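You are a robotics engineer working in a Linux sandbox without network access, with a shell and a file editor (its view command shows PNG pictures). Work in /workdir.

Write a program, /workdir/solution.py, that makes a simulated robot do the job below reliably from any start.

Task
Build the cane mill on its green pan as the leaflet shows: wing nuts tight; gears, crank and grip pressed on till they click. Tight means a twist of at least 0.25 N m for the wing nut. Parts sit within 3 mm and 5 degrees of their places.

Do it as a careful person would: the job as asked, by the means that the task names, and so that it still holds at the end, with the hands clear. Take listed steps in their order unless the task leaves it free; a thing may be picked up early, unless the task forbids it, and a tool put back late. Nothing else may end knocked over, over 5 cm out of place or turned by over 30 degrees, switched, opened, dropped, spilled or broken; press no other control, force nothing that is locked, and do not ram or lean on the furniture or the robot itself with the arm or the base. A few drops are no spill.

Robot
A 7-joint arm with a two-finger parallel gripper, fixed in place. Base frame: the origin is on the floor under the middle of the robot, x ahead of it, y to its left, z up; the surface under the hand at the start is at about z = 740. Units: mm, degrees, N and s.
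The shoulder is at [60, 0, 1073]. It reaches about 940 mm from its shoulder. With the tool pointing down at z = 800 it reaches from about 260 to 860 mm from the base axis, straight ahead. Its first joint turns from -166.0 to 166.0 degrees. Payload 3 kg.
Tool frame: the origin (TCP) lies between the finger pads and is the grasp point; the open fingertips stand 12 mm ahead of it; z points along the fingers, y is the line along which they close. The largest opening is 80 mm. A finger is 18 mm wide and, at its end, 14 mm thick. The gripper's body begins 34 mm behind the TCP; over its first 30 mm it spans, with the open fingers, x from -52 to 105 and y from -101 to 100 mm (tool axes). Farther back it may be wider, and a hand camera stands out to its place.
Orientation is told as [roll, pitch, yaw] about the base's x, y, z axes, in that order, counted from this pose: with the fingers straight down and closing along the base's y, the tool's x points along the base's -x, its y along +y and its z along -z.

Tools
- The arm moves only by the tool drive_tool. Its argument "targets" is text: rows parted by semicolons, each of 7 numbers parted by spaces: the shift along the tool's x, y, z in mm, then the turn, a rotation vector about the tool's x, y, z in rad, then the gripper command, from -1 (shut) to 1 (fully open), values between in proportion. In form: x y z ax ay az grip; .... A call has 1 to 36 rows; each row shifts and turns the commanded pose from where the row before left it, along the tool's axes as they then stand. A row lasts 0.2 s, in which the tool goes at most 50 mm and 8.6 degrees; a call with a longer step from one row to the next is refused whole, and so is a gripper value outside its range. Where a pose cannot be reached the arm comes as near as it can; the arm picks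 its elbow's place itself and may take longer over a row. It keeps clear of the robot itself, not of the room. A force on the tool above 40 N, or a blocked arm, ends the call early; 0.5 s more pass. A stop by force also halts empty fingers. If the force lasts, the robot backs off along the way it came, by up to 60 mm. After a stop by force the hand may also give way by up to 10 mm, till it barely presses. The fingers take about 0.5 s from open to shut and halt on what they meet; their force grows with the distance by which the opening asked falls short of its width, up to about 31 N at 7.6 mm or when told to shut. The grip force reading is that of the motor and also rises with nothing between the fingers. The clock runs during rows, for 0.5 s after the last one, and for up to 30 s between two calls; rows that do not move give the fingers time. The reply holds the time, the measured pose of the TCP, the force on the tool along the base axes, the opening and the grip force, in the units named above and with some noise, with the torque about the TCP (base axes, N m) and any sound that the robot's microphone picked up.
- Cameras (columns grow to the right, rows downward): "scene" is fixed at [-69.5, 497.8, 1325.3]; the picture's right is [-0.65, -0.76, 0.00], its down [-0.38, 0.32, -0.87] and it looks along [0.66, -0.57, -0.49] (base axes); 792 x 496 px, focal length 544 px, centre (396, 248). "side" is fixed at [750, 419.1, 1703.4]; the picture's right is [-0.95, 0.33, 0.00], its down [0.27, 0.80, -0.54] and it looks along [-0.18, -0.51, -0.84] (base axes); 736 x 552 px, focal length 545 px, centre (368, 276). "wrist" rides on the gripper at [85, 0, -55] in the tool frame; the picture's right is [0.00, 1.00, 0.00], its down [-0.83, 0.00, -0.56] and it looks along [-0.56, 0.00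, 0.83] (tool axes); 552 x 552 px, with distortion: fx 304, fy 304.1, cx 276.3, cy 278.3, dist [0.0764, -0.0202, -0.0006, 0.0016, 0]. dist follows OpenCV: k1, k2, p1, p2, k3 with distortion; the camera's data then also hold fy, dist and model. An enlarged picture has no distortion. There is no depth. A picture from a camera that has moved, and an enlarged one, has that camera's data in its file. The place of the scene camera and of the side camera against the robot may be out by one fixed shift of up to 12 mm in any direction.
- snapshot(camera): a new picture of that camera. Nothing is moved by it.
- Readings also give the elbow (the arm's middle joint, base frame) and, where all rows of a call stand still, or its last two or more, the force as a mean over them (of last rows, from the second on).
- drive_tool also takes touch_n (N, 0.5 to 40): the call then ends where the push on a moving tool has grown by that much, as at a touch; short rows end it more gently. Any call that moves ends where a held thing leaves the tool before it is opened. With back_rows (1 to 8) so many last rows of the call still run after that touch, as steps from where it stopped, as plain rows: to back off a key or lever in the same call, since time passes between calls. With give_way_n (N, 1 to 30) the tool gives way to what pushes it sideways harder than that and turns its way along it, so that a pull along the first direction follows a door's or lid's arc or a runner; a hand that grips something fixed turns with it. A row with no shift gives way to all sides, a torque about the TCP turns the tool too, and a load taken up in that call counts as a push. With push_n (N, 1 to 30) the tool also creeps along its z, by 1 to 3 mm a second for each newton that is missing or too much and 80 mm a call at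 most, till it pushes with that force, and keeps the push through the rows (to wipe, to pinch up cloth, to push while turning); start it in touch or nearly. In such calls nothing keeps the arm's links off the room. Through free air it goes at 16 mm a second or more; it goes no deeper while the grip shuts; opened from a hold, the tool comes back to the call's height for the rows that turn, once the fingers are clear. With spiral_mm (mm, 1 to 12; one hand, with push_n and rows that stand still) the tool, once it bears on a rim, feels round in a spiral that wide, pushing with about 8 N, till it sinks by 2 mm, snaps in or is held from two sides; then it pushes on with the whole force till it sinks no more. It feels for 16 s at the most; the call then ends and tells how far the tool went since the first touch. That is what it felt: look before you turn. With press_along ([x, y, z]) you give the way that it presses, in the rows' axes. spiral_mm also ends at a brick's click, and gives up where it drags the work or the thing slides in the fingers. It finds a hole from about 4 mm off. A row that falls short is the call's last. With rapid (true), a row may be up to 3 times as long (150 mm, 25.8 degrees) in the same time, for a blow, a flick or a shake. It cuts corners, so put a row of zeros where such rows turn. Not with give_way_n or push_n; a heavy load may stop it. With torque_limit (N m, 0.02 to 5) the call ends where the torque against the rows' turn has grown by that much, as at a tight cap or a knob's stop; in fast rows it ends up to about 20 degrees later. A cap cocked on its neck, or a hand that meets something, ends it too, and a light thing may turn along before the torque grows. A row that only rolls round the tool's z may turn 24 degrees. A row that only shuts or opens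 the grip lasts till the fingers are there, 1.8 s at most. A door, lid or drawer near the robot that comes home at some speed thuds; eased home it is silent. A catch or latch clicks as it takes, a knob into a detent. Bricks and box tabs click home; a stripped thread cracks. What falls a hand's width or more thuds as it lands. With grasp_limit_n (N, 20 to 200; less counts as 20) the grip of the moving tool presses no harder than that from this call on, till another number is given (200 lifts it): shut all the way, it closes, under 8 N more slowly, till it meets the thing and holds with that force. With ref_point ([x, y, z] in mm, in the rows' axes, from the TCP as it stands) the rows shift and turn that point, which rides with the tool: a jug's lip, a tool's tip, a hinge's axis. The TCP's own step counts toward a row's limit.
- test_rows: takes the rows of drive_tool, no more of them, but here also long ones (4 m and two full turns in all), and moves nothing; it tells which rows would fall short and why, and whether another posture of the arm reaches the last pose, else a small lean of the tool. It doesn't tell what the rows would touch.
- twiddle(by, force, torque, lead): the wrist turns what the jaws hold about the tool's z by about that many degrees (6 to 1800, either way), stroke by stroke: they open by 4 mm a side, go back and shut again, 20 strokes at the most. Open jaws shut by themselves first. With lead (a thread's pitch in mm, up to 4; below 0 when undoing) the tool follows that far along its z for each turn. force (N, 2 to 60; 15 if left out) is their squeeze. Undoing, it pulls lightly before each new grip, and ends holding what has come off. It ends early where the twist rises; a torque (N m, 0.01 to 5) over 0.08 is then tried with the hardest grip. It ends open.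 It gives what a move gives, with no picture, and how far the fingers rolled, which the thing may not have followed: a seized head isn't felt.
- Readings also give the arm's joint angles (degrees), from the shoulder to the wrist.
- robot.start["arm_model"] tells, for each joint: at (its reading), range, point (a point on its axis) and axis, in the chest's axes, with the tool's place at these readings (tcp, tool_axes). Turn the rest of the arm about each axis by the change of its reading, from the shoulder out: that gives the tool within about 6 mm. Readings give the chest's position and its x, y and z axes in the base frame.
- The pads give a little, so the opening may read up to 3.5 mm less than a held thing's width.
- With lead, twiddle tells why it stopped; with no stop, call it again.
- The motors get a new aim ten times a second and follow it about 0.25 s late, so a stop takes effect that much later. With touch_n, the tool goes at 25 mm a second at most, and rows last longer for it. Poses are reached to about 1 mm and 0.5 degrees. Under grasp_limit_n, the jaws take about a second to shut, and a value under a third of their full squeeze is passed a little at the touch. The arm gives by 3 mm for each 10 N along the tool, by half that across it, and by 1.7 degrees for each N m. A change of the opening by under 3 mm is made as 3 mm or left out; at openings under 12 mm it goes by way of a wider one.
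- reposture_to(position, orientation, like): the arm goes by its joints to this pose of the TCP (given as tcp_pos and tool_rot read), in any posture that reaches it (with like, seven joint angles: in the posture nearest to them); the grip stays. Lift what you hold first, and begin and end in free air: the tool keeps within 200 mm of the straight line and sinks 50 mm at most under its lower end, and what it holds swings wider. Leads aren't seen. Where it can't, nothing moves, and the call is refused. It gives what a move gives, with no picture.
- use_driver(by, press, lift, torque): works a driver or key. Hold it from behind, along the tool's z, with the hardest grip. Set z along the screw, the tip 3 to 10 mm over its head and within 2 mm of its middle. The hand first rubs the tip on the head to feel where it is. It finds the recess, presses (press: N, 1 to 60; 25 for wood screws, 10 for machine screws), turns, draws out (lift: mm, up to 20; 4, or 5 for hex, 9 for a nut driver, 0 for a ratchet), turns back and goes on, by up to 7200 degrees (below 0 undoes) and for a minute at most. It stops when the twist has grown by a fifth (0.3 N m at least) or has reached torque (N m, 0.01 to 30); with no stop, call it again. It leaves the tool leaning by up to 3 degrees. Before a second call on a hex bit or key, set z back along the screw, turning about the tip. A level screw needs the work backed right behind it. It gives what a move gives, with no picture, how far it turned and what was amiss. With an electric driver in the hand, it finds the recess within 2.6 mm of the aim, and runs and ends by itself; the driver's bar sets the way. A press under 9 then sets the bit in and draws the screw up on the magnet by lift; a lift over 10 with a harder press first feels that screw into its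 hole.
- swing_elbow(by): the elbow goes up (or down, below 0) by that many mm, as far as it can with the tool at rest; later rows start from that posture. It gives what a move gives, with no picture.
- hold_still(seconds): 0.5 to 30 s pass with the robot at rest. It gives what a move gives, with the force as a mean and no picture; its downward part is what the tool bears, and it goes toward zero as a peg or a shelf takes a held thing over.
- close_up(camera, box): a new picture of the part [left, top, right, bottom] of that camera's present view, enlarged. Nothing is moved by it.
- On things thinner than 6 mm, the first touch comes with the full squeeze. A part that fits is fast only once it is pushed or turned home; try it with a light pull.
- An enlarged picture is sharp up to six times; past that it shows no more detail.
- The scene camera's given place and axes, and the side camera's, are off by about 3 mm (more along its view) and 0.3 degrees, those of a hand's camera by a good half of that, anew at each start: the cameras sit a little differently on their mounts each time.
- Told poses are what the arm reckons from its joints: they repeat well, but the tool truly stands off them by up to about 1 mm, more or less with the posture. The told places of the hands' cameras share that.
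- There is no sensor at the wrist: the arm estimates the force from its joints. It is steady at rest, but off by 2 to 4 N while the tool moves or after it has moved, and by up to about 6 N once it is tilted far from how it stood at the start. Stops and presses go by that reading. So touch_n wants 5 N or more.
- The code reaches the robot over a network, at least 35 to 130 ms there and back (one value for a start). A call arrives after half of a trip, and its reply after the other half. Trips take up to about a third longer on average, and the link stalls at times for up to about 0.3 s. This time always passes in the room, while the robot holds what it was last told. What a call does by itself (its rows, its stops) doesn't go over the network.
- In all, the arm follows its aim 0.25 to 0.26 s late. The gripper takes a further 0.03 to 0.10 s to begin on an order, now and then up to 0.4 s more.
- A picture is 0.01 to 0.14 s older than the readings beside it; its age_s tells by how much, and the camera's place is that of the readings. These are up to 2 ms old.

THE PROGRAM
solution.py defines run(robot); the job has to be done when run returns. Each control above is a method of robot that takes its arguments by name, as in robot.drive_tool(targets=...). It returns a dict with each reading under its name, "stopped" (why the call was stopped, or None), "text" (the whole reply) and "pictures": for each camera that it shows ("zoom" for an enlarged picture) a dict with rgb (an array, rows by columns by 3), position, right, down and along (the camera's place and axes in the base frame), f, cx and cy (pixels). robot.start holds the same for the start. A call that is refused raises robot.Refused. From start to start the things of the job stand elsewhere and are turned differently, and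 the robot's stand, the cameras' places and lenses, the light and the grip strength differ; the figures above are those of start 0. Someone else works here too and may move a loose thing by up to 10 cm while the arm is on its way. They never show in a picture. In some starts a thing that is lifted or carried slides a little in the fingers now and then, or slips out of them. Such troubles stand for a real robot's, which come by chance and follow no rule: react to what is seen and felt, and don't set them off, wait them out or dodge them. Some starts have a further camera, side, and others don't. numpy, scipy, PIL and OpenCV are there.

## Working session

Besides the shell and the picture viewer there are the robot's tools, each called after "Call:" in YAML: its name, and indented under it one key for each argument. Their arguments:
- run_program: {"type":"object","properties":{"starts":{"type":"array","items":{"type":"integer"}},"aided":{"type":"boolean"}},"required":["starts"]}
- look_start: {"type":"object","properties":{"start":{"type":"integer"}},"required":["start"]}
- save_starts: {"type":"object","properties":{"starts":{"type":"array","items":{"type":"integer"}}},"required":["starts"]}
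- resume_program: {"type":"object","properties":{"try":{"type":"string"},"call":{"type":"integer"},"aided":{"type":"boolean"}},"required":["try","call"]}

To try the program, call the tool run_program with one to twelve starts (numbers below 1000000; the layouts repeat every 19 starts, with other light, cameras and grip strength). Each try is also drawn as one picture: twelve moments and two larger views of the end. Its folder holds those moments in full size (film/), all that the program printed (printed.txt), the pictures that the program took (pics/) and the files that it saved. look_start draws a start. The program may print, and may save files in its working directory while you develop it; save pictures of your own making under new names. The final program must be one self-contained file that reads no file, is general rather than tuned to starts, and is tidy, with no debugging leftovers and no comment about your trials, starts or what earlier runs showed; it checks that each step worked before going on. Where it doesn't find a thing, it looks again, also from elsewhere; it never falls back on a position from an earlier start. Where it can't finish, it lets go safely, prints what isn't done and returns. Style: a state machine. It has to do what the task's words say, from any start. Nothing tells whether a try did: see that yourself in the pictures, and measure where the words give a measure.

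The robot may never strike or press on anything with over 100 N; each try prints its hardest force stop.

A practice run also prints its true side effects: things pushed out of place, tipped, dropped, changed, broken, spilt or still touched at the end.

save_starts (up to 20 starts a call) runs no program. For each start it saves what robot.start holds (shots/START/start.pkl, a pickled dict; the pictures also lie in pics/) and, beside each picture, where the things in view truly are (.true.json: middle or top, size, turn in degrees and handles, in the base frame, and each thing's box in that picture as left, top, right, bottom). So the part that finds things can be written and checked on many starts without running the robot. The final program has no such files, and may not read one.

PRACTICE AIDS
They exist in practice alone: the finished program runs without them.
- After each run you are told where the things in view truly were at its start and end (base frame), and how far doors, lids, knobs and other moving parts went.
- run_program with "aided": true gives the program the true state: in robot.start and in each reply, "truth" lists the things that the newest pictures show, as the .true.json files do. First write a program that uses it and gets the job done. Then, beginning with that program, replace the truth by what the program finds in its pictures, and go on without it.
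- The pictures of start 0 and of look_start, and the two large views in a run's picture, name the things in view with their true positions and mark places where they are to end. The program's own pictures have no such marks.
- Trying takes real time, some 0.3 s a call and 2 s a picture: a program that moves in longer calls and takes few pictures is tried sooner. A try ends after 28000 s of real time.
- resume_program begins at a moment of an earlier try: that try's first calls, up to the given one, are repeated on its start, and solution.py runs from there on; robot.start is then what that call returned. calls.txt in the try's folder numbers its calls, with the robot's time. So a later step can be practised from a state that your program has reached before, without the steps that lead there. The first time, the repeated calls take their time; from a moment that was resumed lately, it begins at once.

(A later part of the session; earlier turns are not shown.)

```bash
cd /workdir && cat src/40_arm.py src/50_scene.py src/55_steps.py
```

```text
# ---------------------------------------------------------------- the arm

class Kinematics:
    """The arm's joints, worked for many poses at once."""

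    def __init__(self, start):
        model = start["arm_model"]
        chest = pose(np.array(start["chest axes"], float).T, start["chest position"])
        self.rest = np.radians(model["at"])
        self.low, self.high = np.radians(model["range"]).T
        self.points = carry(chest, model["point"])
        self.axes = unit(np.array(model["axis"]) @ chest[:3, :3].T)
        self.tool = chest @ pose(np.array(model["tool_axes"]).T, model["tcp"])

    def forward(self, q):
        """The points and axes of the joints, and the tool's pose."""
        R, p = np.tile(np.eye(3), (len(q), 1, 1)), np.zeros((len(q), 3))
        points, axes = [], []
        for point, axis, by in zip(self.points, self.axes, (q - self.rest).T):
            points.append(R @ point + p)
            axes.append(R @ axis)
            K = np.cross(np.eye(3), axis)
            R = R @ (np.eye(3) + np.sin(by)[:, None, None] * K + (1 - np.cos(by))[:, None, None] * (K @ K))
            p = points[-1] - R @ point
        T = np.tile(np.eye(4), (len(q), 1, 1))
        T[:, :3, :3], T[:, :3, 3] = R @ self.tool[:3, :3], R @ self.tool[:3, 3] + p
        return np.stack(points, 1), np.stack(axes, 1), T

    def _converge(self, goals, q, pull, rounds=40):
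        """Joint angles near q for the goals, whether they reach them, and how freely the tool moves there."""
        q, lever = q.copy(), 200.0
        middle, half = (self.low + self.high)[:6] / 2, (self.high - self.low)[:6] / 2
        for i in range(rounds):
            points, axes, T = self.forward(q)
            pointing = T[:, :3, 2]
            error = np.hstack([goals[:, :3, 3] - T[:, :3, 3], lever * (goals[:, :3, 2] - pointing)])
            J = np.concatenate([np.cross(axes, T[:, None, :3, 3] - points),
                                lever * np.cross(axes, pointing[:, None])], 2)[:, :6]
            normal = J @ J.transpose(0, 2, 1)
            drift = -0.4 * ((q[:, :6] - middle) / half) ** 9 - q[:, :6] * (0, 0, 0.3, 0, 0.05, 0)
            drift *= pull * (i < rounds - 10)
            left = error - np.einsum("nij,ni->nj", J, drift)
            damping = (20 + 0.1 * np.sum(error ** 2, 1))[:, None, None] * np.eye(6)
            step = drift + np.linalg.solve(normal + damping, J @ left[..., None])[..., 0]
            q[:, :6] = np.clip(q[:, :6] + np.clip(step, -0.3, 0.3), self.low[:6], self.high[:6])
        roll = np.arctan2(np.sum(goals[:, :3, 0] * T[:, :3, 1], 1), np.sum(goals[:, :3, 0] * T[:, :3, 0], 1))
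        centre = (self.low[6] + self.high[6]) / 2
        q[:, 6] = centre + (q[:, 6] + roll - centre + np.pi) % (2 * np.pi) - np.pi
        return q, np.linalg.norm(error, axis=1) < 1.0, np.sqrt(np.abs(np.linalg.eigvalsh(normal)[:, 1]))

    def _strain(self, q, reached, freedom):
        """How awkward each posture is; infinite where it is of no use."""
        margin = np.degrees(np.minimum(q - self.low, self.high - q)).min(1)
        strain = (np.abs(q[:, 2]) + 0.3 * np.abs(q[:, 4]) + np.maximum(0, 20 - margin) / 10
                  + np.maximum(0, 70 - freedom) / 25)
        return np.where(reached & (margin > 4) & (q[:, 3] > math.radians(31)), strain, np.inf)

    def solve(self, goals):
        """The easiest posture for each tool pose, and its strain."""
        goals = np.asarray(goals).reshape(-1, 4, 4)
        seeds = np.radians([[0, 20, 0, 105, 0, 55, 0], [-20, 20, 30, 105, 70, 60, 0], [20, 20, -30, 105, -70, 60, 0]])
        q = np.tile(seeds, (len(goals), 1))
        q[:, 0] += np.repeat(np.arctan2(goals[:, 1, 3], goals[:, 0, 3] - self.points[0, 0]), len(seeds))
        q, reached, freedom = self._converge(np.repeat(goals, len(seeds), 0), q, 1.0)
        strain = self._strain(q, reached, freedom).reshape(len(goals), -1)
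        best = strain.argmin(1)
        return q[np.arange(len(goals)) * len(seeds) + best], strain.min(1)

    @staticmethod
    def track(postures, coarseness=1):
        """The postures passed on the way through the given ones, in steps that move the hand only a little."""
        track = [postures[0][None]]
        for a, b in zip(postures[:-1], postures[1:]):
            count = int(np.abs((b - a) * (900, 900, 600, 600, 400, 400, 330)).sum() / (20 * coarseness)) + 2
            track.append(a + np.linspace(0, 1, count)[1:, None] * (b - a))
        return np.vstack(track)

    def follow(self, goals, q):
        """The postures that the arm passes into from q on a short straight way, and their strain."""
        after, reached, freedom = self._converge(np.asarray(goals).reshape(-1, 4, 4), q, 0.2, 24)
        return after, self._strain(after, reached & (np.abs(after - q).max(1) < 1.2), freedom)


class Arm:
    """The robot's controls, worked in poses, and what it last read."""

    def __init__(self, robot):
        self.robot = robot
        self.kinematics = Kinematics(robot.start)
        self.correction = np.eye(4)
        self.asked, self.sounds = OPEN, ""
        self._read(robot.start)
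        self.lens = robot.start["pictures"]["wrist"]
        self.mount = inverse(self.tool) @ Picture(self.lens).told

    def _read(self, reply, aim=None):
        self.reply, self.stopped = reply, reply.get("stopped")
        self.tool = tool_pose(reply["tcp_pos"], *reply["tool_rot"][::-1])
        self.posture = np.radians(reply["joint angles"])
        self.opening = reply["grip_width"]
        self.sounds += f" {reply.get('heard', '')}"
        self.force, self.torque = np.array(reply["contact_force"]), np.array(reply["ft_torque"])
        distance, degrees = (np.inf, np.inf) if aim is None or self.stopped else gap(aim, self.tool)
        self.aim = aim if distance < 1.3 and degrees < 0.8 else self.tool
        return distance < 4 and degrees < 2

    def _drive(self, poses, **options):
        """Runs one row for each pose; tells whether the tool got to the last."""
        steps = [unscrew(inverse(a) @ b) for a, b in zip([self.aim] + poses[:-1], poses)]
        rows = "; ".join(" ".join(f"{v:.4f}" for v in (*step, self.asked / 40 - 1)) for step in steps)
        return self._read(self.robot.drive_tool(targets=rows, **options), poses[-1])

    def line(self, goal, speed=150.0, **options):
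        """Moves the tool straight to the goal (speed in mm/s); tells whether it got there."""
        distance, degrees = gap(self.aim, goal)
        count = int(max(distance / (0.2 * speed), degrees / 8)) + 1
        start, spin = self.aim, unscrew(inverse(self.aim) @ goal)[3:]
        poses = [pose((start @ screw(np.r_[0, 0, 0, t * spin]))[:3, :3], (1 - t) * start[:3, 3] + t * goal[:3, 3])
                 for t in np.arange(1, count + 1) / count]
        return all(self._drive(poses[i:i + 36], **options) for i in range(0, count, 36))

    def roll(self, degrees, pace=20.0, sink=0.0, **options):
        """Turns the tool about its own axis (pace in degrees a row); tells whether it got all the way."""
        count = math.ceil(abs(degrees) / pace)
        return self._drive([self.aim @ turn(Z, t * degrees) @ shift(0, 0, t * sink)
                            for t in np.arange(1, count + 1) / count], **options)

    def stay(self, rows=2, **options):
        return self._drive([self.aim] * rows, **options)

    def grip(self, opening):
        self.asked = float(np.clip(opening, 0, OPEN))
        self.stay(1)

    def repose(self, goal, posture):
        """Goes to the goal by the joints, or else along the same way in rows; tells whether it got there."""
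        angles = Rotation.from_matrix(goal[:3, :3] @ POINTING_DOWN).as_euler("xyz", degrees=True)
        try:
            reply = self.robot.reposture_to(position=goal[:3, 3].tolist(), orientation=angles.tolist(),
                                            like=np.degrees(posture).tolist())
        except self.robot.Refused:
            way = self.kinematics.forward(self.kinematics.track([self.posture, posture], 2))[2][1:-1]
            way = [*way, goal]
            return all(self._drive(way[i:i + 36]) for i in range(0, len(way), 36))
        return self._read(reply, goal)

    def photo(self, points=None):
        """A picture from the hand's camera: all it sees, or enlarged around the points."""
        size = self.lens["rgb"].shape[0]
        corner, side = np.zeros(2), size
        if points is not None:
            local = carry(inverse(self.tool @ self.mount), points)
            flat = np.clip(local[:, :2] / np.maximum(local[:, 2:], 5), -1, 1)
            spread = np.sum(flat ** 2, 1, keepdims=True)
            flat *= 1 + self.lens["dist"][0] * spread + self.lens["dist"][1] * spread ** 2
            pixels = np.clip(flat * self.lens["f"] + (self.lens["cx"], self.lens["cy"]), 0, size)
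            side = int(np.clip(np.ptp(pixels, axis=0).max() * 1.15 + 24, size / 6, size))
            corner = np.clip((pixels.min(0) + pixels.max(0) - side) / 2, 0, size - side)
        reply = self.robot.close_up(camera="wrist", box=[int(v) for v in (*corner, *(corner + side))])
        return Picture(reply["pictures"]["zoom"], self.tool, self.opening, self.correction)


# ---------------------------------------------------------------- what stands where

class Thing:
    def __init__(self, kind, T):
        self.kind, self.shape, self.pose = kind, kind.shape, T
        self.fitted = kind in (BASE, LEAFLET)
        self.picture = None

    @property
    def middle(self):
        return carry(self.pose, self.shape.middle)

    @property
    def corners(self):
        return carry(self.pose, self.shape.corners)

    @property
    def marks(self):
        """A few points spread over the thing."""
        skin = self.shape.skin(max(4, self.shape.radius // 5))
        return carry(self.pose, skin[::len(skin) // 40 + 1])


class Scene:
    """The things found so far, the one in the hand, the table, and the spots where things were lost from sight."""

    def __init__(self):
        self.things, self.held, self.in_hand, self.lost = [], None, None, []
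        self.floor, self.table = TABLE_Z, np.zeros((0, 1, 2), np.float32)

    def of(self, kind):
        return [t for t in self.things if t.kind is kind]

    def loose(self, kind):
        return [t for t in self.of(kind) if not t.fitted]

    def missing(self):
        return [kind for kind in KINDS if len(self.of(kind)) < kind.count]

    def forget(self, thing):
        self.things.remove(thing)
        self.lost.append((thing.kind, np.r_[thing.middle[:2], self.floor + 20]))

    @property
    def mill(self):
        return self.of(BASE)[0].pose

    def cloud(self, skip, fine=True):
        """Points on everything but the skipped thing and the one in the hand."""
        spacing = {True: 4, False: 12}[fine]
        skins = [carry(t.pose, t.shape.skin(max(spacing, t.shape.radius // 25)))
                 for t in self.things if t is not skip and t is not self.held]
        points = np.vstack(skins + [np.zeros((0, 3))])
        return points[points[:, 2] > self.floor + 3]

    def in_the_way(self, picture, skip=None):
        """The shapes that may hide something in the picture."""
        shapes = [(t.shape, t.pose) for t in self.things if t is not skip
                  and (t.middle - picture.eye) @ picture.camera[:3, 2] > 0]
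        return shapes + [(finger_shape(round(picture.opening)), picture.tool)]

    def extend_table(self, points):
        self.table = cv2.convexHull(np.vstack([self.table, points[:, None, :2].astype(np.float32)]))

    def on_table(self, point):
        """How far inside the table's edge the point is."""
        return cv2.pointPolygonTest(self.table, (float(point[0]), float(point[1])), True)


# ---------------------------------------------------------------- the leaflet's steps

class Step:
    """One part and its place in the mill.

    entry is the height above the seat at which the part first meets what takes it, stop the height to which
    it slides freely, and drop the height at which it is let go. fussiness tells how much a leaning hand matters.
    A part that is pressed on has a shoulder (the opening and the height at which the fingertips bear on it),
    and goes on a shaft (the step that brought the shaft, and the shaft's tip in that part's frame).
    """

    def __init__(self, kind, at, entry, stop=0.0, drop=0.0, aside=0.0, fussiness=1.0, shoulder=None, shaft=None):
        self.kind, self.seat, self.entry, self.stop, self.drop = kind, shift(*at), entry, stop, drop
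        self.aside, self.fussiness, self.shoulder, self.shaft = aside, fussiness, shoulder, shaft
        self.rests = kind.rests[1:] if kind in (DRIVE_ROLLER, SIDE_ROLLER) else kind.rests[:3]
        self.tries = self.detours = 0
        self.thing = self.stages = None


def leaflet_steps():
    sides = (-1, 1)
    pressed = functools.partial(Step, stop=2.5, fussiness=3)
    drive = Step(DRIVE_ROLLER, (0, 0, 42.3), 12)
    rollers = [Step(SIDE_ROLLER, (side * BUSHING_X, 0, 42.3), 12, aside=side * 8) for side in sides]
    crank = pressed(CRANK, (0, 0, 185.8), 22, shoulder=(18, 22), shaft=(drive, (0, 0, 165)))
    return [Step(STRAINER, (0, RING_Y, 30), 12), drive, *rollers,
            *[Step(SLEEVE, (side * STUD_X, 0, 40), 136, drop=10) for side in sides],
            Step(BRIDGE, (0, 0, 136), 72, fussiness=2),
            *[Step(NUT, (side * STUD_X, 0, 155.7), 20, stop=8.5) for side in sides],
            pressed(BRASS_GEAR, (0, 0, 157.2), 50, shoulder=(31, 10), shaft=(drive, (0, 0, 165))),
            *[pressed(STEEL_GEAR, (side * BUSHING_X, 0, 157.2), 25, shoulder=(31, 10), shaft=(roller, (0, 0, 140)))
              for side, roller in zip(sides, rollers)],
            crank, pressed(GRIP, (PIN_X, 0, 197.6), 30, shoulder=(0, 58), shaft=(crank, (PIN_X, 0, 42)))]
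```

```bash
cd /workdir && cat src/60_planning.py
```

```text
# ---------------------------------------------------------------- planning

STAND_OFF = 70.0
BACK_OFF = 45.0
LIFT = 35.0
HOVER = 22.0
TRAVEL_ROOM = 22.0
REGRASP = 3.0

Move = collections.namedtuple("Move", "cost grasp width posture")


def tilts(tools):
    return np.degrees(np.arccos(np.clip(-tools[:, 2, 2], -1, 1)))


class Planner:
    """Chooses grasps, places and ways that the arm can reach and that keep the hand off everything."""

    def __init__(self, arm, scene):
        self.arm, self.scene, self.kinematics = arm, scene, arm.kinematics

    def room(self, tools, postures, widths, play, skip):
        """Clearance of the arm and the hand's body, and of the fingers, at each tool pose."""
        low, high = tools[:, :3, 3].min(0), tools[:, :3, 3].max(0)
        points = self.scene.cloud(skip)
        points = points[np.all((points > low - 210) & (points < high + 210), 1)]
        body, fingers = hand_clearance(tools, widths, play, points)
        body_height, finger_height = hand_height(tools, widths + play)
        joints, axes, _ = self.kinematics.forward(postures)
        elbow, wrist, across = joints[:, 3], joints[:, 5], axes[:, 5]
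        balls = np.stack([wrist + t * (elbow - wrist) + s * across
                          for t, s in ((0, -60), (0, 60), (0.2, -55), (0.2, 55), (0.4, -30), (0.4, 30), (0.7, 0))]
                         + [tools[:, :3, 3] - d * tools[:, :3, 2] for d in (170, 235)], 1)
        links = balls[..., 2] - self.scene.floor
        coarse = self.scene.cloud(skip, False)
        if len(coarse):
            near = cKDTree(coarse).query(balls, distance_upper_bound=100)[0]
            links = np.minimum(links, near)
        body = np.minimum.reduce([body, body_height - self.scene.floor, links.min(1) - 60])
        return body, np.minimum(fingers, finger_height - self.scene.floor)

    def opening(self, tool, posture, width, skip):
        """How wide the fingers may open around a thing of this width."""
        fingers = self.room(tool[None], posture[None], np.array([width + 8]), 16, skip)[1][0]
        return min(OPEN, width + (20 if fingers > 1 else 9))

    def rate(self, tools, widths, skip, ways):
        """Cost and posture of gripping at each tool pose; ways are the straight moves made from there."""
        cost, postures = np.full(len(tools), np.inf), np.zeros((len(tools), 7))
        body, fingers = hand_height(tools, widths + 8)
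        i = np.flatnonzero((body > self.scene.floor + 3) & (fingers > self.scene.floor + 0.7))
        if len(i):
            postures[i], cost[i] = self.kinematics.solve(tools[i])
        for way in ways:
            i = np.flatnonzero(np.isfinite(cost))
            if len(i):
                cost[i] = np.maximum(cost[i], self.kinematics.follow(way(tools[i]), postures[i])[1])
        i = np.flatnonzero(np.isfinite(cost))
        if len(i):
            body, fingers = self.room(tools[i], postures[i], widths[i], 8, skip)
            cost[i] = np.where((body > 3) & (fingers > 0.7), 0.5 * cost[i] + np.maximum(0, 15 - body) / 8
                               + np.maximum(0, 6 - fingers) / 10, np.inf)
        return cost, postures

    def rate_places(self, thing, tools, widths, lift, memory):
        """Cost and posture of letting go at each tool pose; the rows go with the widths."""
        shape = tools.shape[:2]
        tools, widths = tools.reshape(-1, 4, 4), np.repeat(widths, shape[1])
        keys = [(np.round(t[:3] * (20, 20, 20, 1)).astype(int).tobytes(), w) for t, w in zip(tools, widths)]
        new = list({key: i for i, key in enumerate(keys) if key not in memory}.values())
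        if new:
            ways = [lambda t: shift(0, 0, lift) @ t, lambda t: t @ shift(0, 0, -BACK_OFF)]
            memory.update(zip((keys[i] for i in new), zip(*self.rate(tools[new], widths[new], thing, ways))))
        cost, postures = zip(*(memory[key] for key in keys))
        return np.reshape(cost, shape), np.reshape(postures, (*shape, 7))

    @staticmethod
    def effort(kind, T, grasps, fussiness):
        """Reluctance to hold the thing at T with each grasp: for the hand's lean and the weight's leverage."""
        tools = T @ grasps
        lever = carry(T, kind.centre) - tools[:, :3, 3] - PAD_MIDDLE * tools[:, :3, 2]
        twist = kind.weight * np.abs(np.sum(np.cross(lever, Z) * tools[:, :3, 1], 1))
        cost = fussiness * (tilts(tools) / 45) ** 2 + twist / 80 + 3 * np.abs(tools[:, 2, 1])
        return np.where(tilts(tools) < 100, cost, np.inf)

    def best_move(self, thing, extra, settle, avoid, limit=np.inf):
        """The cheapest grasp by which the thing can be taken and put somewhere.

        extra is the least further cost of each of its grasps; settle(grasps, widths) gives the cost of reach and room.
        """
        grasps, widths, reluctance = thing.kind.grasps
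        least = reluctance + self.effort(thing.kind, thing.pose, grasps, 0.8) + extra
        for grasp in avoid:
            least = least + 3 * np.exp(-np.linalg.norm((grasps - grasp)[:, :3] * (2, 2, 2, 0.1), axis=(1, 2)))
        body, fingers = hand_height(thing.pose @ grasps, widths + 8)
        least[(body < self.scene.floor + 3) | (fingers < self.scene.floor + 0.7)] = np.inf
        order, best = np.argsort(least), None
        ways = [lambda t: shift(0, 0, LIFT) @ t, lambda t: t @ shift(0, 0, -STAND_OFF)]
        for first in range(0, len(order), 130):
            batch = order[first:first + 130]
            batch = batch[least[batch] + 0.3 < limit]
            if not len(batch):
                break
            take, postures = self.rate(thing.pose @ grasps[batch], widths[batch], thing, ways)
            usable = np.argsort(least[batch] + take)[:min(30, np.sum(least[batch] + take < limit))]
            batch, take, postures = batch[usable], take[usable], postures[usable]
            if len(batch):
                total = least[batch] - extra[batch] + take + settle(grasps[batch], widths[batch])[0]
                i = total.argmin()
                if total[i] < limit:
                    limit = total[i]
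                    best = Move(limit, grasps[batch[i]], widths[batch[i]], postures[i])
        return best

    def fitting_effort(self, step, grasps):
        """Cost of fitting the step's part with each grasp, for each way up, before reach and room are counted."""
        off_axis = np.linalg.norm(grasps[:, :2, 3] + PAD_MIDDLE * grasps[:, :2, 2], axis=1) / 25 if step.shoulder else 0
        return np.array([self.effort(step.kind, self.scene.mill @ step.seat @ flip, grasps, step.fussiness) + off_axis
                         for flip in step.kind.flips])

    def settle_in_mill(self, thing, step, grasps, widths, memory):
        """For each grasp the cost, the place and the posture of the best way to fit the thing."""
        kind, rows = step.kind, np.arange(len(grasps))
        spins = np.array(kind.spins)
        efforts = self.fitting_effort(step, grasps)
        places = self.scene.mill @ step.seat @ spins @ np.array(kind.flips)[efforts.argmin(0), None]
        cost, postures = self.rate_places(thing, raised(places, step.drop) @ grasps[:, None], widths,
                                          step.entry - step.drop + HOVER, memory)
        best = cost.argmin(1)
        return cost[rows, best] + efforts.min(0), places[rows, best], postures[rows, best]

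    def table_effort(self, kind, T, grasps, widths):
        """Cost of holding the thing at T, just over a bare table, with each grasp."""
        body, fingers = hand_height(T @ grasps, widths + 8)
        return np.where((body > 1) & (fingers > 0.7), self.effort(kind, T, grasps, 0.8), np.inf)

    def stages(self, thing, step):
        """The poses in which the step's part can be let go on the table, and the cost still to come from each."""
        step.stages = step.stages or self.work_out_stages(thing, step)
        return step.stages[0], step.stages[1] + step.detours

    def work_out_stages(self, thing, step):
        kind = step.kind
        grasps, widths, reluctance = kind.grasps
        rests, landings, leans = zip(*[(i, *landing) for i, rest in enumerate(step.rests) for landing in kind.landings(rest)])
        take = np.array([self.table_effort(kind, rest, grasps, widths) for rest in step.rests]) + reluctance
        put = np.array([self.table_effort(kind, raised(T, 2), grasps, widths) for T in landings])
        easy = self.fitting_effort(step, grasps).min(0) + reluctance < 8
        onward = np.full(len(grasps), np.inf)
        onward[easy] = self.settle_in_mill(thing, step, grasps[easy], widths[easy], {})[0]
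        for _ in range(4):
            to_come = (take + onward).min(1)[list(rests)] + REGRASP + np.array(leans) / 40
            onward = np.minimum(onward, (put + to_come[:, None]).min(0))
        return np.array(landings), np.minimum(to_come, 50)

    def free_spots(self, thing, count=3):
        """Easily reached spots on the table with room around them."""
        scene = self.scene
        spots = np.array([(r * math.cos(a), r * math.sin(a), scene.floor) for r in range(360, 700, 30)
                          for a in np.radians(np.arange(-110, 111, 4))])
        edge = np.array([scene.on_table(p) for p in spots])
        points = scene.cloud(thing, False)
        room = cKDTree(points[:, :2]).query(spots[:, :2])[0] - thing.shape.radius
        cost = (np.maximum(0, 110 - room) / 20 + np.abs(np.linalg.norm(spots[:, :2], axis=1) - 470) / 150
                + np.linalg.norm(spots - thing.middle, axis=1) / 600 + np.maximum(0, 160 - edge) / 50)
        cost[(room < 10) | (edge < 60 + thing.shape.radius)] += 100
        chosen = []
        for _ in range(count):
            chosen.append(spots[cost.argmin()])
            cost[np.linalg.norm(spots - chosen[-1], axis=1) < 110] += 50
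        return chosen

    def staging_effort(self, kind, stages, grasps, widths):
        return np.array([self.table_effort(kind, raised(T, 2), grasps, widths) + to_come for T, to_come in zip(*stages)])

    def settle_on_table(self, thing, stages, spots, grasps, widths, memory):
        """For each grasp the cost, the place and the posture of the best way to lay the thing down."""
        efforts, rows = self.staging_effort(thing.kind, stages, grasps, widths), np.arange(len(grasps))
        turns = np.array([pose(at=spot) @ turn(Z, yaw) for spot in spots for yaw in range(0, 360, 45)])
        places = turns @ stages[0][efforts.argmin(0), None]
        cost, postures = self.rate_places(thing, raised(places, 3) @ grasps[:, None], widths, LIFT, memory)
        cost += np.repeat(np.arange(len(spots)), 8) * 0.3
        best = cost.argmin(1)
        return cost[rows, best] + efforts.min(0), places[rows, best], postures[rows, best]

    def transfer(self, thing, step, avoid):
        """The best next move for the thing, and whether it ends in the mill rather than on the table."""
        grasps, widths, _ = thing.kind.grasps
        memory = {}
        move = self.best_move(thing, self.fitting_effort(step, grasps).min(0),
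                              lambda *holds: self.settle_in_mill(thing, step, *holds, memory), avoid)
        if move and move.cost < REGRASP + 2:
            return move, True
        stages, spots = self.stages(thing, step), self.free_spots(thing)
        detour = self.best_move(thing, self.staging_effort(thing.kind, stages, grasps, widths).min(0),
                                lambda *holds: self.settle_on_table(thing, stages, spots, *holds, memory), avoid,
                                move.cost if move else np.inf)
        return (detour, False) if detour else (move, True)

    def destination(self, step, in_mill):
        """The place and posture for the thing as it sits in the hand: in the mill, or else on the table."""
        thing = self.scene.held
        holds = inverse(self.scene.in_hand)[None], np.array([self.arm.opening])
        if in_mill:
            cost, places, postures = self.settle_in_mill(thing, step, *holds, {})
        else:
            cost, places, postures = self.settle_on_table(thing, self.stages(thing, step), self.free_spots(thing),
                                                          *holds, {})
        return (places[0], postures[0]) if np.isfinite(cost[0]) else None

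    # ---- ways through free air

    def passing_room(self, tools, postures):
        """Clearance of the arm, the hand and what it holds, at each tool pose."""
        scene = self.scene
        room = np.minimum(*self.room(tools, postures, np.full(len(tools), self.arm.opening), 0, None))
        if scene.held:
            shape, points = scene.held.shape, scene.cloud(None)
            for i, T in enumerate(tools @ scene.in_hand):
                near = points[np.linalg.norm(points - carry(T, shape.middle), axis=1) < shape.radius + 30]
                room[i] = min(room[i], shape.distance(carry(inverse(T), near)).min(initial=30),
                              carry(T, shape.corners)[:, 2].min() - scene.floor)
        return room

    def way_room(self, postures):
        """By how much a way through these postures keeps the wanted room; near its ends less is wanted."""
        track = self.kinematics.track(postures, 1.6)
        tools = self.kinematics.forward(track)[2]
        room, wanted = self.passing_room(tools, track), np.full(len(tools), TRAVEL_ROOM)
        for end in (0, -1):
            away = np.linalg.norm(tools[:, :3, 3] - tools[end, :3, 3], axis=1)
            wanted = np.minimum(wanted, room[end] - 0.25 * abs(room[end]) - 1 + 0.12 * away)
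        return (room - wanted).min()

    def lifted(self, tool, posture, level, inward):
        """The pose raised to the level and drawn toward the robot, farther if it is out of reach."""
        toward = unit(tool[:3, 3] * (-1, -1, 0))
        poses = np.array([pose(at=toward * (inward + more) + Z * max(0, level - tool[2, 3])) @ tool
                          for more in (0, 30, 60, 120, 200)])
        postures, strain = self.kinematics.follow(poses, np.tile(posture, (len(poses), 1)))
        usable = np.flatnonzero(np.isfinite(strain))
        return [(poses[usable[0]], postures[usable[0]])] if len(usable) else []

    def low_ways(self, goal, posture):
        """Ways that keep a carried thing close over the table, and raise it only beside the goal."""
        here = self.arm.tool, self.arm.posture
        offsets = np.array([carry(turn(Z, a), (r, 0, 0)) for r in (110, 160, 210, 270) for a in range(0, 360, 20)])
        feet = goal[:3, 3] + offsets
        cost = (np.linalg.norm((feet - here[0][:3, 3])[:, :2], axis=1) + 2.5 * np.linalg.norm(offsets, axis=1)
                + 3 * np.maximum(0, np.abs(np.linalg.norm(feet[:, :2], axis=1) - 480) - 90))
        tops = np.array([pose(at=offset) @ goal for offset in offsets[np.argsort(cost)[:36]]])
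        top_postures, strain = self.kinematics.follow(tops, np.tile(posture, (len(tops), 1)))
        for level in here[0][2, 3] + np.array([0, 30, 70]):
            if level < goal[2, 3] - 60:
                lows = raised(tops, level - goal[2, 3])
                low_postures, low_strain = self.kinematics.follow(lows, top_postures)
                clear = np.isfinite(strain + low_strain) & (self.passing_room(lows, low_postures) > TRAVEL_ROOM)
                start = self.lifted(*here, level, 0) if level > here[0][2, 3] else []
                for i in np.flatnonzero(clear)[:8:3]:
                    yield start + [(lows[i], low_postures[i]), (tops[i], top_postures[i]), (goal, posture)]

    def high_ways(self, goal, posture):
        """Ways that rise, cross over and come down, the lowest first."""
        here = self.arm.tool, self.arm.posture
        low, high = sorted((here[0][2, 3], goal[2, 3]))
        top = max(high, self.scene.floor + 200)
        for level, inward in [(low, 0), (low + 50, 0), (high, 0), (high + 50, 0), (top + 50, 0), (top + 110, 0),
                              (top + 110, 120), (top + 190, 0), (top + 260, 120)]:
            yield [stop for end in (here, (goal, posture)) if level > end[0][2, 3] + 10 or inward
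                   for stop in self.lifted(*end, level, inward)] + [(goal, posture)]

    def route(self, goal, posture):
        """The stops of the lowest way to the goal that keeps clear, or of the clearest one."""
        tried = []
        for stops in itertools.chain(self.low_ways(goal, posture) if self.scene.held else (), self.high_ways(goal, posture)):
            margin = self.way_room([self.arm.posture] + [q for _, q in stops])
            if margin >= 0:
                return stops
            tried.append((margin, stops))
        log("  no clear route", max(t[0] for t in tried))
        return max(tried, key=lambda way: way[0])[1]

    def travel(self, goal, near):
        """Moves through free air to the goal, in a posture near the given one; tells whether it got there."""
        postures, strain = self.kinematics.follow(goal, near[None])
        if np.isinf(strain[0]):
            postures, strain = self.kinematics.solve(goal)
        return np.isfinite(strain[0]) and all(self.arm.repose(*stop) for stop in self.route(goal, postures[0]))

    def viewpoint(self, targets, distance, toward=-Z, unlike=(), skip=None):
        """A tool pose and posture from which the camera sees the targets, looking nearly toward a direction."""
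        turns = np.array([tool_pose((0, 0, 0), yaw, pitch, roll) for yaw in range(0, 360, 30)
                          for pitch in (-20, -5, 10, 22, 34) for roll in (-22, 0, 22)])
        looks = (turns @ self.arm.mount)[:, :3, 2]
        tools = np.tile(turns, (3, 1, 1))
        further = np.repeat([0, 70, 150], len(turns))
        looks = np.tile(looks, (3, 1))
        eyes = targets.mean(0) - looks * (distance + further)[:, None]
        tools[:, :3, 3] = eyes - (tools @ self.arm.mount)[:, :3, 3]
        cost = np.degrees(np.arccos(np.clip(looks @ unit(toward), -1, 1))) / 20 + further / 70
        for look in unlike:
            cost += 4 * np.maximum(0, 1 - np.degrees(np.arccos(np.clip(looks @ look, -1, 1))) / 40)
        postures, strain = self.kinematics.solve(tools)
        cost += strain + np.abs(postures - self.arm.posture).max(1) / 2
        order = [i for i in np.argsort(cost)[:60] if np.isfinite(cost[i])]
        if not order:
            return None
        room = np.minimum(*self.room(tools[order], postures[order], np.full(len(order), OPEN), 0, None))
        order = np.array(order)[room > TRAVEL_ROOM][:20]
        for i in order:
            hidden = np.zeros(len(targets), bool)
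            for thing in self.scene.things:
                if thing is not skip:
                    back = inverse(thing.pose)
                    hidden |= thing.shape.hides(carry(back, targets), carry(back, eyes[i]))
            cost[i] += 6 * hidden.mean()
        best = min(order, key=lambda i: cost[i], default=None)
        return None if best is None else (tools[best], postures[best])
```

```bash
cd /workdir && cat src/70_eyes.py
```

```text
# ---------------------------------------------------------------- looking

FOUND = 0.45
CLEARLY = 0.62
AS_SEEN = (20, 20, 1, 1, 1, 20)
IN_MILL = (4, 4, 3, 2, 2, 6)
IN_FINGERS = (4, 1, 4, 0.8, 6, 4)


class Eyes:
    """Finds things with the hand's camera and keeps the scene up to date."""

    def __init__(self, arm, scene, planner):
        self.arm, self.scene, self.planner = arm, scene, planner
        self.tint, self.doubts = None, []

    def sighting(self, picture, skip=None):
        self.tint = self.tint or table_tint(picture)
        return Sighting(picture, self.tint, self.scene.in_the_way(picture, skip))

    def fit(self, shape, T, pictures, slack, reaches, skip=None, **more):
        return fit(shape, T, pictures, slack, reaches, lambda p: self.scene.in_the_way(p, skip), **more)

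    def view(self, targets, distance, **wishes):
        """Takes the camera to where it sees the targets; tells whether it got there."""
        place = self.planner.viewpoint(np.reshape(targets, (-1, 3)), distance, **wishes)
        return place is not None and self.planner.travel(*place)

    def station(self, azimuth, radius, height, pitch):
        """Takes the camera high over the table, looking away from the robot; tells whether it got there."""
        eye = carry(turn(Z, azimuth), (radius, 0, self.scene.floor + height))
        tool = tool_pose((0, 0, 0), azimuth, pitch)
        tool = pose(at=eye - (tool @ self.arm.mount)[:3, 3]) @ tool
        postures, strain = self.arm.kinematics.solve(tool)
        return np.isfinite(strain[0]) and self.planner.travel(tool, postures[0])

    def scan(self, kinds=KINDS, sure=0.58):
        """Looks at all that is in view: forgets loose things that have left, and adds those that are missing."""
        scene, picture = self.scene, self.arm.photo()
        for thing in [t for t in scene.things if not t.fitted and t is not scene.held]:
            if self.has_left(thing, picture):
                log("  left", thing.kind.name, thing.middle)
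                scene.forget(thing)
        sighting = self.sighting(picture)
        outline = sighting.table_outline()
        if outline is None:
            return
        fixed = [np.argwhere(picture.silhouette(t.shape, t.pose))[:, None, ::-1] for t in scene.things if t.fitted]
        within = np.zeros(picture.rgb.shape[:2], np.uint8)
        within = cv2.fillConvexPoly(within, cv2.convexHull(np.vstack([outline] + fixed).astype(np.int32)), 1) > 0
        corners = picture.ground(outline[:, 0], scene.floor)[:, :2]
        scene.extend_table(corners[np.linalg.norm(corners, axis=1) < 1300])
        for colour in (GREEN, RED, PALE, BRASS, GREY):
            tried = np.zeros_like(within)
            while wanted := [kind for kind in scene.missing() if kind.colour == colour and kind in kinds]:
                patches = sighting.patches(colour, within & ~tried)
                if not patches:
                    break
                spot = picture.ground(patches[0].mean(0), scene.floor + 40)
                near = np.linalg.norm(spot[:2]) < 1100 and scene.on_table(spot) > 20
                thing = near and self.recognise(sighting, patches[0], wanted, sure)
                if thing:
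                    scene.things.append(thing)
                    sighting.cover(thing.shape, thing.pose)
                else:
                    tried[patches[0][:, 1], patches[0][:, 0]] = True
                    self.doubts += [(colour, picture.ground(patches[0].mean(0), scene.floor + 15))] * int(near)

    def settle_doubts(self):
        """Looks from nearby at the patches that were not recognised, as long as things of their colour are missing."""
        scene, doubts, seen = self.scene, self.doubts, []
        self.doubts = []
        for colour, spot in sorted(doubts, key=lambda doubt: np.linalg.norm(doubt[1][:2])):
            wanted = any(kind.colour == colour for kind in scene.missing())
            taken = any(t.shape.distance(carry(inverse(t.pose), spot[None]))[0] < 8 for t in scene.things)
            if wanted and not taken and all(np.linalg.norm(spot - other) > 50 for other in seen):
                seen.append(spot)
                log("  doubt", colour, spot)
                if self.view(spot, 300):
                    self.scan(sure=FOUND)
        self.doubts = []

    def has_left(self, thing, picture):
        """Whether the picture shows bare table where the thing was."""
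        if not picture.shows(picture.project(thing.middle), 30):
            return False
        sighting = self.sighting(picture, thing)
        inside = picture.silhouette(thing.shape, thing.pose, thing.kind.colour) > 0
        seen = inside & ~sighting.covered
        if seen.sum() < max(60, 0.5 * inside.sum()):
            return False
        if np.mean(sighting.labels[seen] == TABLE) < (0.6 if thing.kind.colour == GREY else 0.3):
            return False
        return self.fit(thing.shape, thing.pose, [picture], ON_TABLE, (5, 2.5), thing)[1] < 0.35

    def recognise(self, sighting, patch, kinds, sure):
        """The thing, of one of the kinds, that a patch of colour belongs to."""
        scene, picture = self.scene, sighting.picture
        guesses = [(kind, T) for kind in kinds for T in sighting.guesses(kind, patch, scene.floor)]
        if not guesses or not picture.shows(patch, 2).all():
            return None
        close = self.arm.photo(np.vstack([carry(T, kind.shape.corners) for kind, T in guesses]))
        detail = self.sighting(close)

        def judge(kind, T, reach):
            slack = (1e3, 1e3, 5, 0.3, 0.3, 1e3) if kind is SLEEVE else ON_TABLE
            T, edges = self.fit(kind.shape, T, [close], slack, (reach, reach / 2 + 0.5, 1.7))
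            return edges + 0.5 * detail.match(kind, T) - 0.08 * (T[2, 2] < -0.5), edges, kind, T

        found = [judge(kind, T, max(5.0, kind.shape.radius / 12)) for kind, T in guesses]
        _, _, kind, T = max(found, key=lambda f: f[0])
        body = carry(T, kind.shape.solids[0].corners.mean(0))
        for yaws in ((0, 8, -8), (180,)):
            turned = [judge(kind, about(body, turn(Z, yaw)) @ T, 4) for yaw in yaws]
            found += turned + [judge(kind, near, 2.5) for near in beside(max(turned, key=lambda f: f[0])[3], 3)]
        merit, edges, kind, T = max(found, key=lambda f: f[0])
        shown = detail.share(kind.shape.solids[0], T)
        log("  recognise", kind.name, merit, edges, carry(T, kind.shape.middle).round(), shown)
        sure = 0.3 if kind is BASE else sure
        whole = shown > (0.9 if kind.shape.radius > 100 else 0.4 if edges > 0.7 else 0.7)
        if edges < sure - 0.05 or merit < sure + 0.35 or not whole:
            return None
        thing = Thing(kind, T)
        thing.picture = close
        return thing

    def search(self, kinds):
        """Looks around the spots where things were lost, and then over the whole table, for the missing kinds."""
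        scene, ahead = self.scene, heading(self.scene.mill[:, 1])

        def missing():
            return [kind for kind in scene.missing() if kind in kinds]

        while scene.lost:
            kind, spot = scene.lost.pop()
            if kind in scene.missing() and self.view(spot, 420):
                self.scan()
                self.settle_doubts()
        for azimuths, radius, pitch in (((0, -44, 44, -22, 22), 380, 12), ((-70, 70, -35, 35, 0), 420, 30)):
            for azimuth in azimuths:
                if missing() and self.station(ahead + azimuth, radius, 470, pitch):
                    self.scan()
            self.settle_doubts()

    def find_leaflet(self, ahead):
        """Seeks the leaflet, which faces the robot, by its drawings; tells whether it was found."""
        shape, picture = LEAFLET.shape, self.arm.photo()
        sighting = self.sighting(picture)
        ink = np.isin(sighting.labels, (RED, PALE, GREEN, BRASS)) & ~sighting.covered
        ink = cv2.GaussianBlur(ink.astype(np.float32), (0, 0), 1.5)
        drawings, points = Shape(shape.solids[2:]), shape.solids[0].skin(12)
        away = drawings.distance(points)
        inked, blank = points[away < 2][::4], points[away > 9][::18]
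        points = np.vstack([inked, blank])
        weights = np.r_[np.full(len(inked), 1 / len(inked)), np.full(len(blank), -1.5 / len(blank))]
        feet = carry(turn(Z, ahead), [(x, y, self.scene.floor) for x in range(600, 1200, 8) for y in range(-448, 449, 8)])
        facings = [turn(Z, ahead - 90 + yaw) for yaw in range(-36, 37, 4)]
        scores = np.array([cv2.remap(ink, picture.project(feet[:, None] + carry(facing, points)).astype(np.float32),
                                     None, cv2.INTER_NEAREST) @ weights for facing in facings])
        found = []
        for _ in range(5):
            spot = feet[scores.max(0).argmax()]
            near = np.linalg.norm(feet - spot, axis=1) < 50
            for i in np.argsort(-scores[:, near].max(1))[:4]:
                T = pose(at=feet[near][scores[i, near].argmax()]) @ facings[i]
                found.append(self.fit(shape, T, [picture], ON_TABLE, (10, 5, 3)))
            scores[:, near] = -1
        T, edges = max(found, key=lambda f: f[1])
        log("  leaflet", edges, T[:3, 3], heading(T[:, 0]), np.round([f[1] for f in found], 2).max(), np.median([f[1] for f in found]))
        if edges > 0.25:
            self.scene.things.append(Thing(LEAFLET, T))
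            self.scene.things[-1].picture = picture
            self.scene.extend_table(self.scene.things[-1].corners)
        return edges > 0.25

    def calibrate(self):
        """Views the base from several sides to learn how the camera sits on the hand; tells how well that fits."""
        base, pictures = self.scene.of(BASE)[0], []
        targets = carry(base.pose, [(x, y, 50) for x in (-70, 70) for y in (-70, 20)])
        for distance, toward in ((230, (0, 0.3, -1)), (260, (0.7, 0, -1)), (420, (0, 0.1, -1)),
                                 (260, (-0.7, 0, -1)), (250, (0, 0.9, -1))):
            if self.view(targets, distance, toward=base.pose[:3, :3] @ toward, skip=base):
                pictures.append(self.arm.photo(carry(base.pose, [(x, y, z) for x in (-150, 150) for y, z in ((-95, 30), (20, 150))])))
        if len(pictures) < 3:
            return 0.0
        T, correction = base.pose, self.arm.correction
        prior = 1 / np.array([1e3, 1e3, 1e3, 0.002, 0.002, 1e3, 2, 2, 3, 0.005, 0.005, 0.005]) ** 2
        for reach in (5, 3, 2, 1.5, 1.5):
            traces = [Trace(p, BASE_EDGES, T, reach, self.scene.in_the_way(p, base), 800) for p in pictures]
            for width in reach * np.array([0.6, 0.4, 0.3]):
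                H = np.diag(prior)
                g = prior * np.r_[0, 0, 0, np.cross(Z, T[:3, 2]), unscrew(correction)]
                for trace in traces:
                    error, weight = trace.misfit(T, width)
                    push, points, camera = trace.gradient(T), carry(T, trace.points), trace.picture.camera
                    J = np.hstack([push, np.cross(points - T[:3, 3], push), -push @ camera[:3, :3],
                                   -np.cross(points - camera[:3, 3], push) @ camera[:3, :3]])
                    weight = weight * 60 / (len(weight) + 60)
                    H, g = H + J.T @ (J * weight[:, None]), g + J.T @ (error * weight)
                step = -np.linalg.solve(H, g)
                T, correction = about(T[:3, 3], screw(step[:6])) @ T, correction @ screw(step[6:])
                for picture in pictures:
                    picture.camera = picture.told @ correction
        base.pose, self.arm.correction = pose(turn(Z, heading(T[:, 0]))[:3, :3], T[:3, 3]), correction
        self.relevel(T[2, 3])
        return agreement(traces, T)

    def relevel(self, floor):
        """Fits the things again in the pictures they were found in, now that camera and table are better known."""
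        rise, self.scene.floor = floor - self.scene.floor, floor
        for thing in self.scene.things:
            if thing.picture and thing.kind is not BASE:
                picture = thing.picture
                pixel = picture.project(thing.middle)
                picture.camera = picture.told @ self.arm.correction
                T = pose(at=picture.ground(pixel, thing.middle[2] + rise) - thing.middle) @ thing.pose
                thing.pose = self.fit(thing.shape, T, [picture], ON_TABLE, (3, 1.5), thing)[0]

    def best_fit(self, thing, guesses, picture, slack, reaches, **more):
        """The best fit of the thing from the guesses, tried in order until one fits clearly."""
        best = thing.pose, 0.0
        for guess in guesses:
            T, edges = self.fit(thing.shape, guess, [picture], slack, reaches, thing, **more)
            if edges > best[1] + 0.02:
                best = T, edges
            if best[1] > CLEARLY:
                break
        return best

    def confirm(self, thing, slack=AS_SEEN):
        """Fits the thing anew from where the camera is; tells whether it is about where it was thought to be."""
        picture = self.arm.photo(np.vstack([thing.corners + offset for offset in (8, -8)]))
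        T = thing.pose
        others = beside(T, 8) + beside(T, 16) if slack is AS_SEEN else [raised(T, 4), raised(T, 9)]
        T, edges = self.best_fit(thing, [T] + others, picture, slack, (5, 2.5, 1.2))
        if edges < CLEARLY:
            T, edges = self.best_fit(thing, [T] + beside(T, 3), picture, slack, (2.5, 1.2))
        colour = self.sighting(picture, thing).match(thing.kind, T)
        log("  confirm", thing.kind.name, edges, colour, carry(T, thing.shape.middle) - thing.middle, gap(T, thing.pose)[1])
        if edges > FOUND:
            thing.pose = T
        return edges > FOUND

    def inspect(self, thing, slack=AS_SEEN):
        """Confirms the thing from a good viewpoint, or else from a second one."""
        looks = []
        for _ in range(2):
            if self.view(thing.marks, 170 + thing.shape.radius, unlike=looks, skip=thing):
                if self.confirm(thing, slack):
                    return True
                looks.append((self.arm.tool @ self.arm.mount)[:3, 2])
        return False

    def check_held(self, also=()):
        """Measures how the held thing sits in the fingers; gives how well it fits, and the picture."""
        scene, tool = self.scene, self.arm.tool
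        thing = scene.held
        thing.pose = T = tool @ scene.in_hand
        picture = self.arm.photo(np.vstack([thing.corners, thing.corners - 10 * Z, *also]))
        pads, closing = carry(tool, PAD_MIDDLE * Z), tool[:3, 1]
        down = unit(closing * closing[2] - Z)
        changes = [(slide, droop, spin) for slide in (0, 5, 10, 16, 24, -5) for droop in (0, 9, -9, 20, -20)
                   for spin in ((0, 11, -11) if thing.kind.fold == TEETH and not droop else (0,))]
        changes += [(0, side * droop, 0) for droop in (32, 45, 60, 75, 90) for side in (-1, 1)]
        changes.sort(key=lambda change: np.abs(change) @ (1, 0.8, 0.3))
        guesses = (about(pads, turn(closing, droop)) @ pose(at=slide * down) @ T @ turn(Z, spin)
                   for slide, droop, spin in changes)
        across = unit(np.cross(closing, T[:3, 2]))
        T, edges = self.best_fit(thing, guesses, picture, IN_FINGERS, (4, 2.5, 1.2),
                                 axes=np.column_stack([across, closing, np.cross(across, closing)]))
        log("  held", edges, carry(T, thing.shape.middle) - thing.middle, unscrew(inverse(thing.pose) @ T)[3:] * 57.3)
        if edges > 0.35:
            thing.pose, scene.in_hand = T, inverse(tool) @ T
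        return edges, picture

    def check_mill(self, picture):
        """How far the mill seems shifted in this picture, as a pose to apply to places in it."""
        base = self.scene.of(BASE)[0]
        T, edges = self.fit(BASE_EDGES, base.pose, [picture], (1.5, 1.5, 0.3, 0.05, 0.05, 0.3), (3, 1.5, 1), base)
        log("  mill", edges, unscrew(inverse(base.pose) @ T)[[0, 1, 2, 5]] * (1, 1, 1, 57.3))
        return T @ inverse(base.pose) if edges > FOUND else np.eye(4)
```

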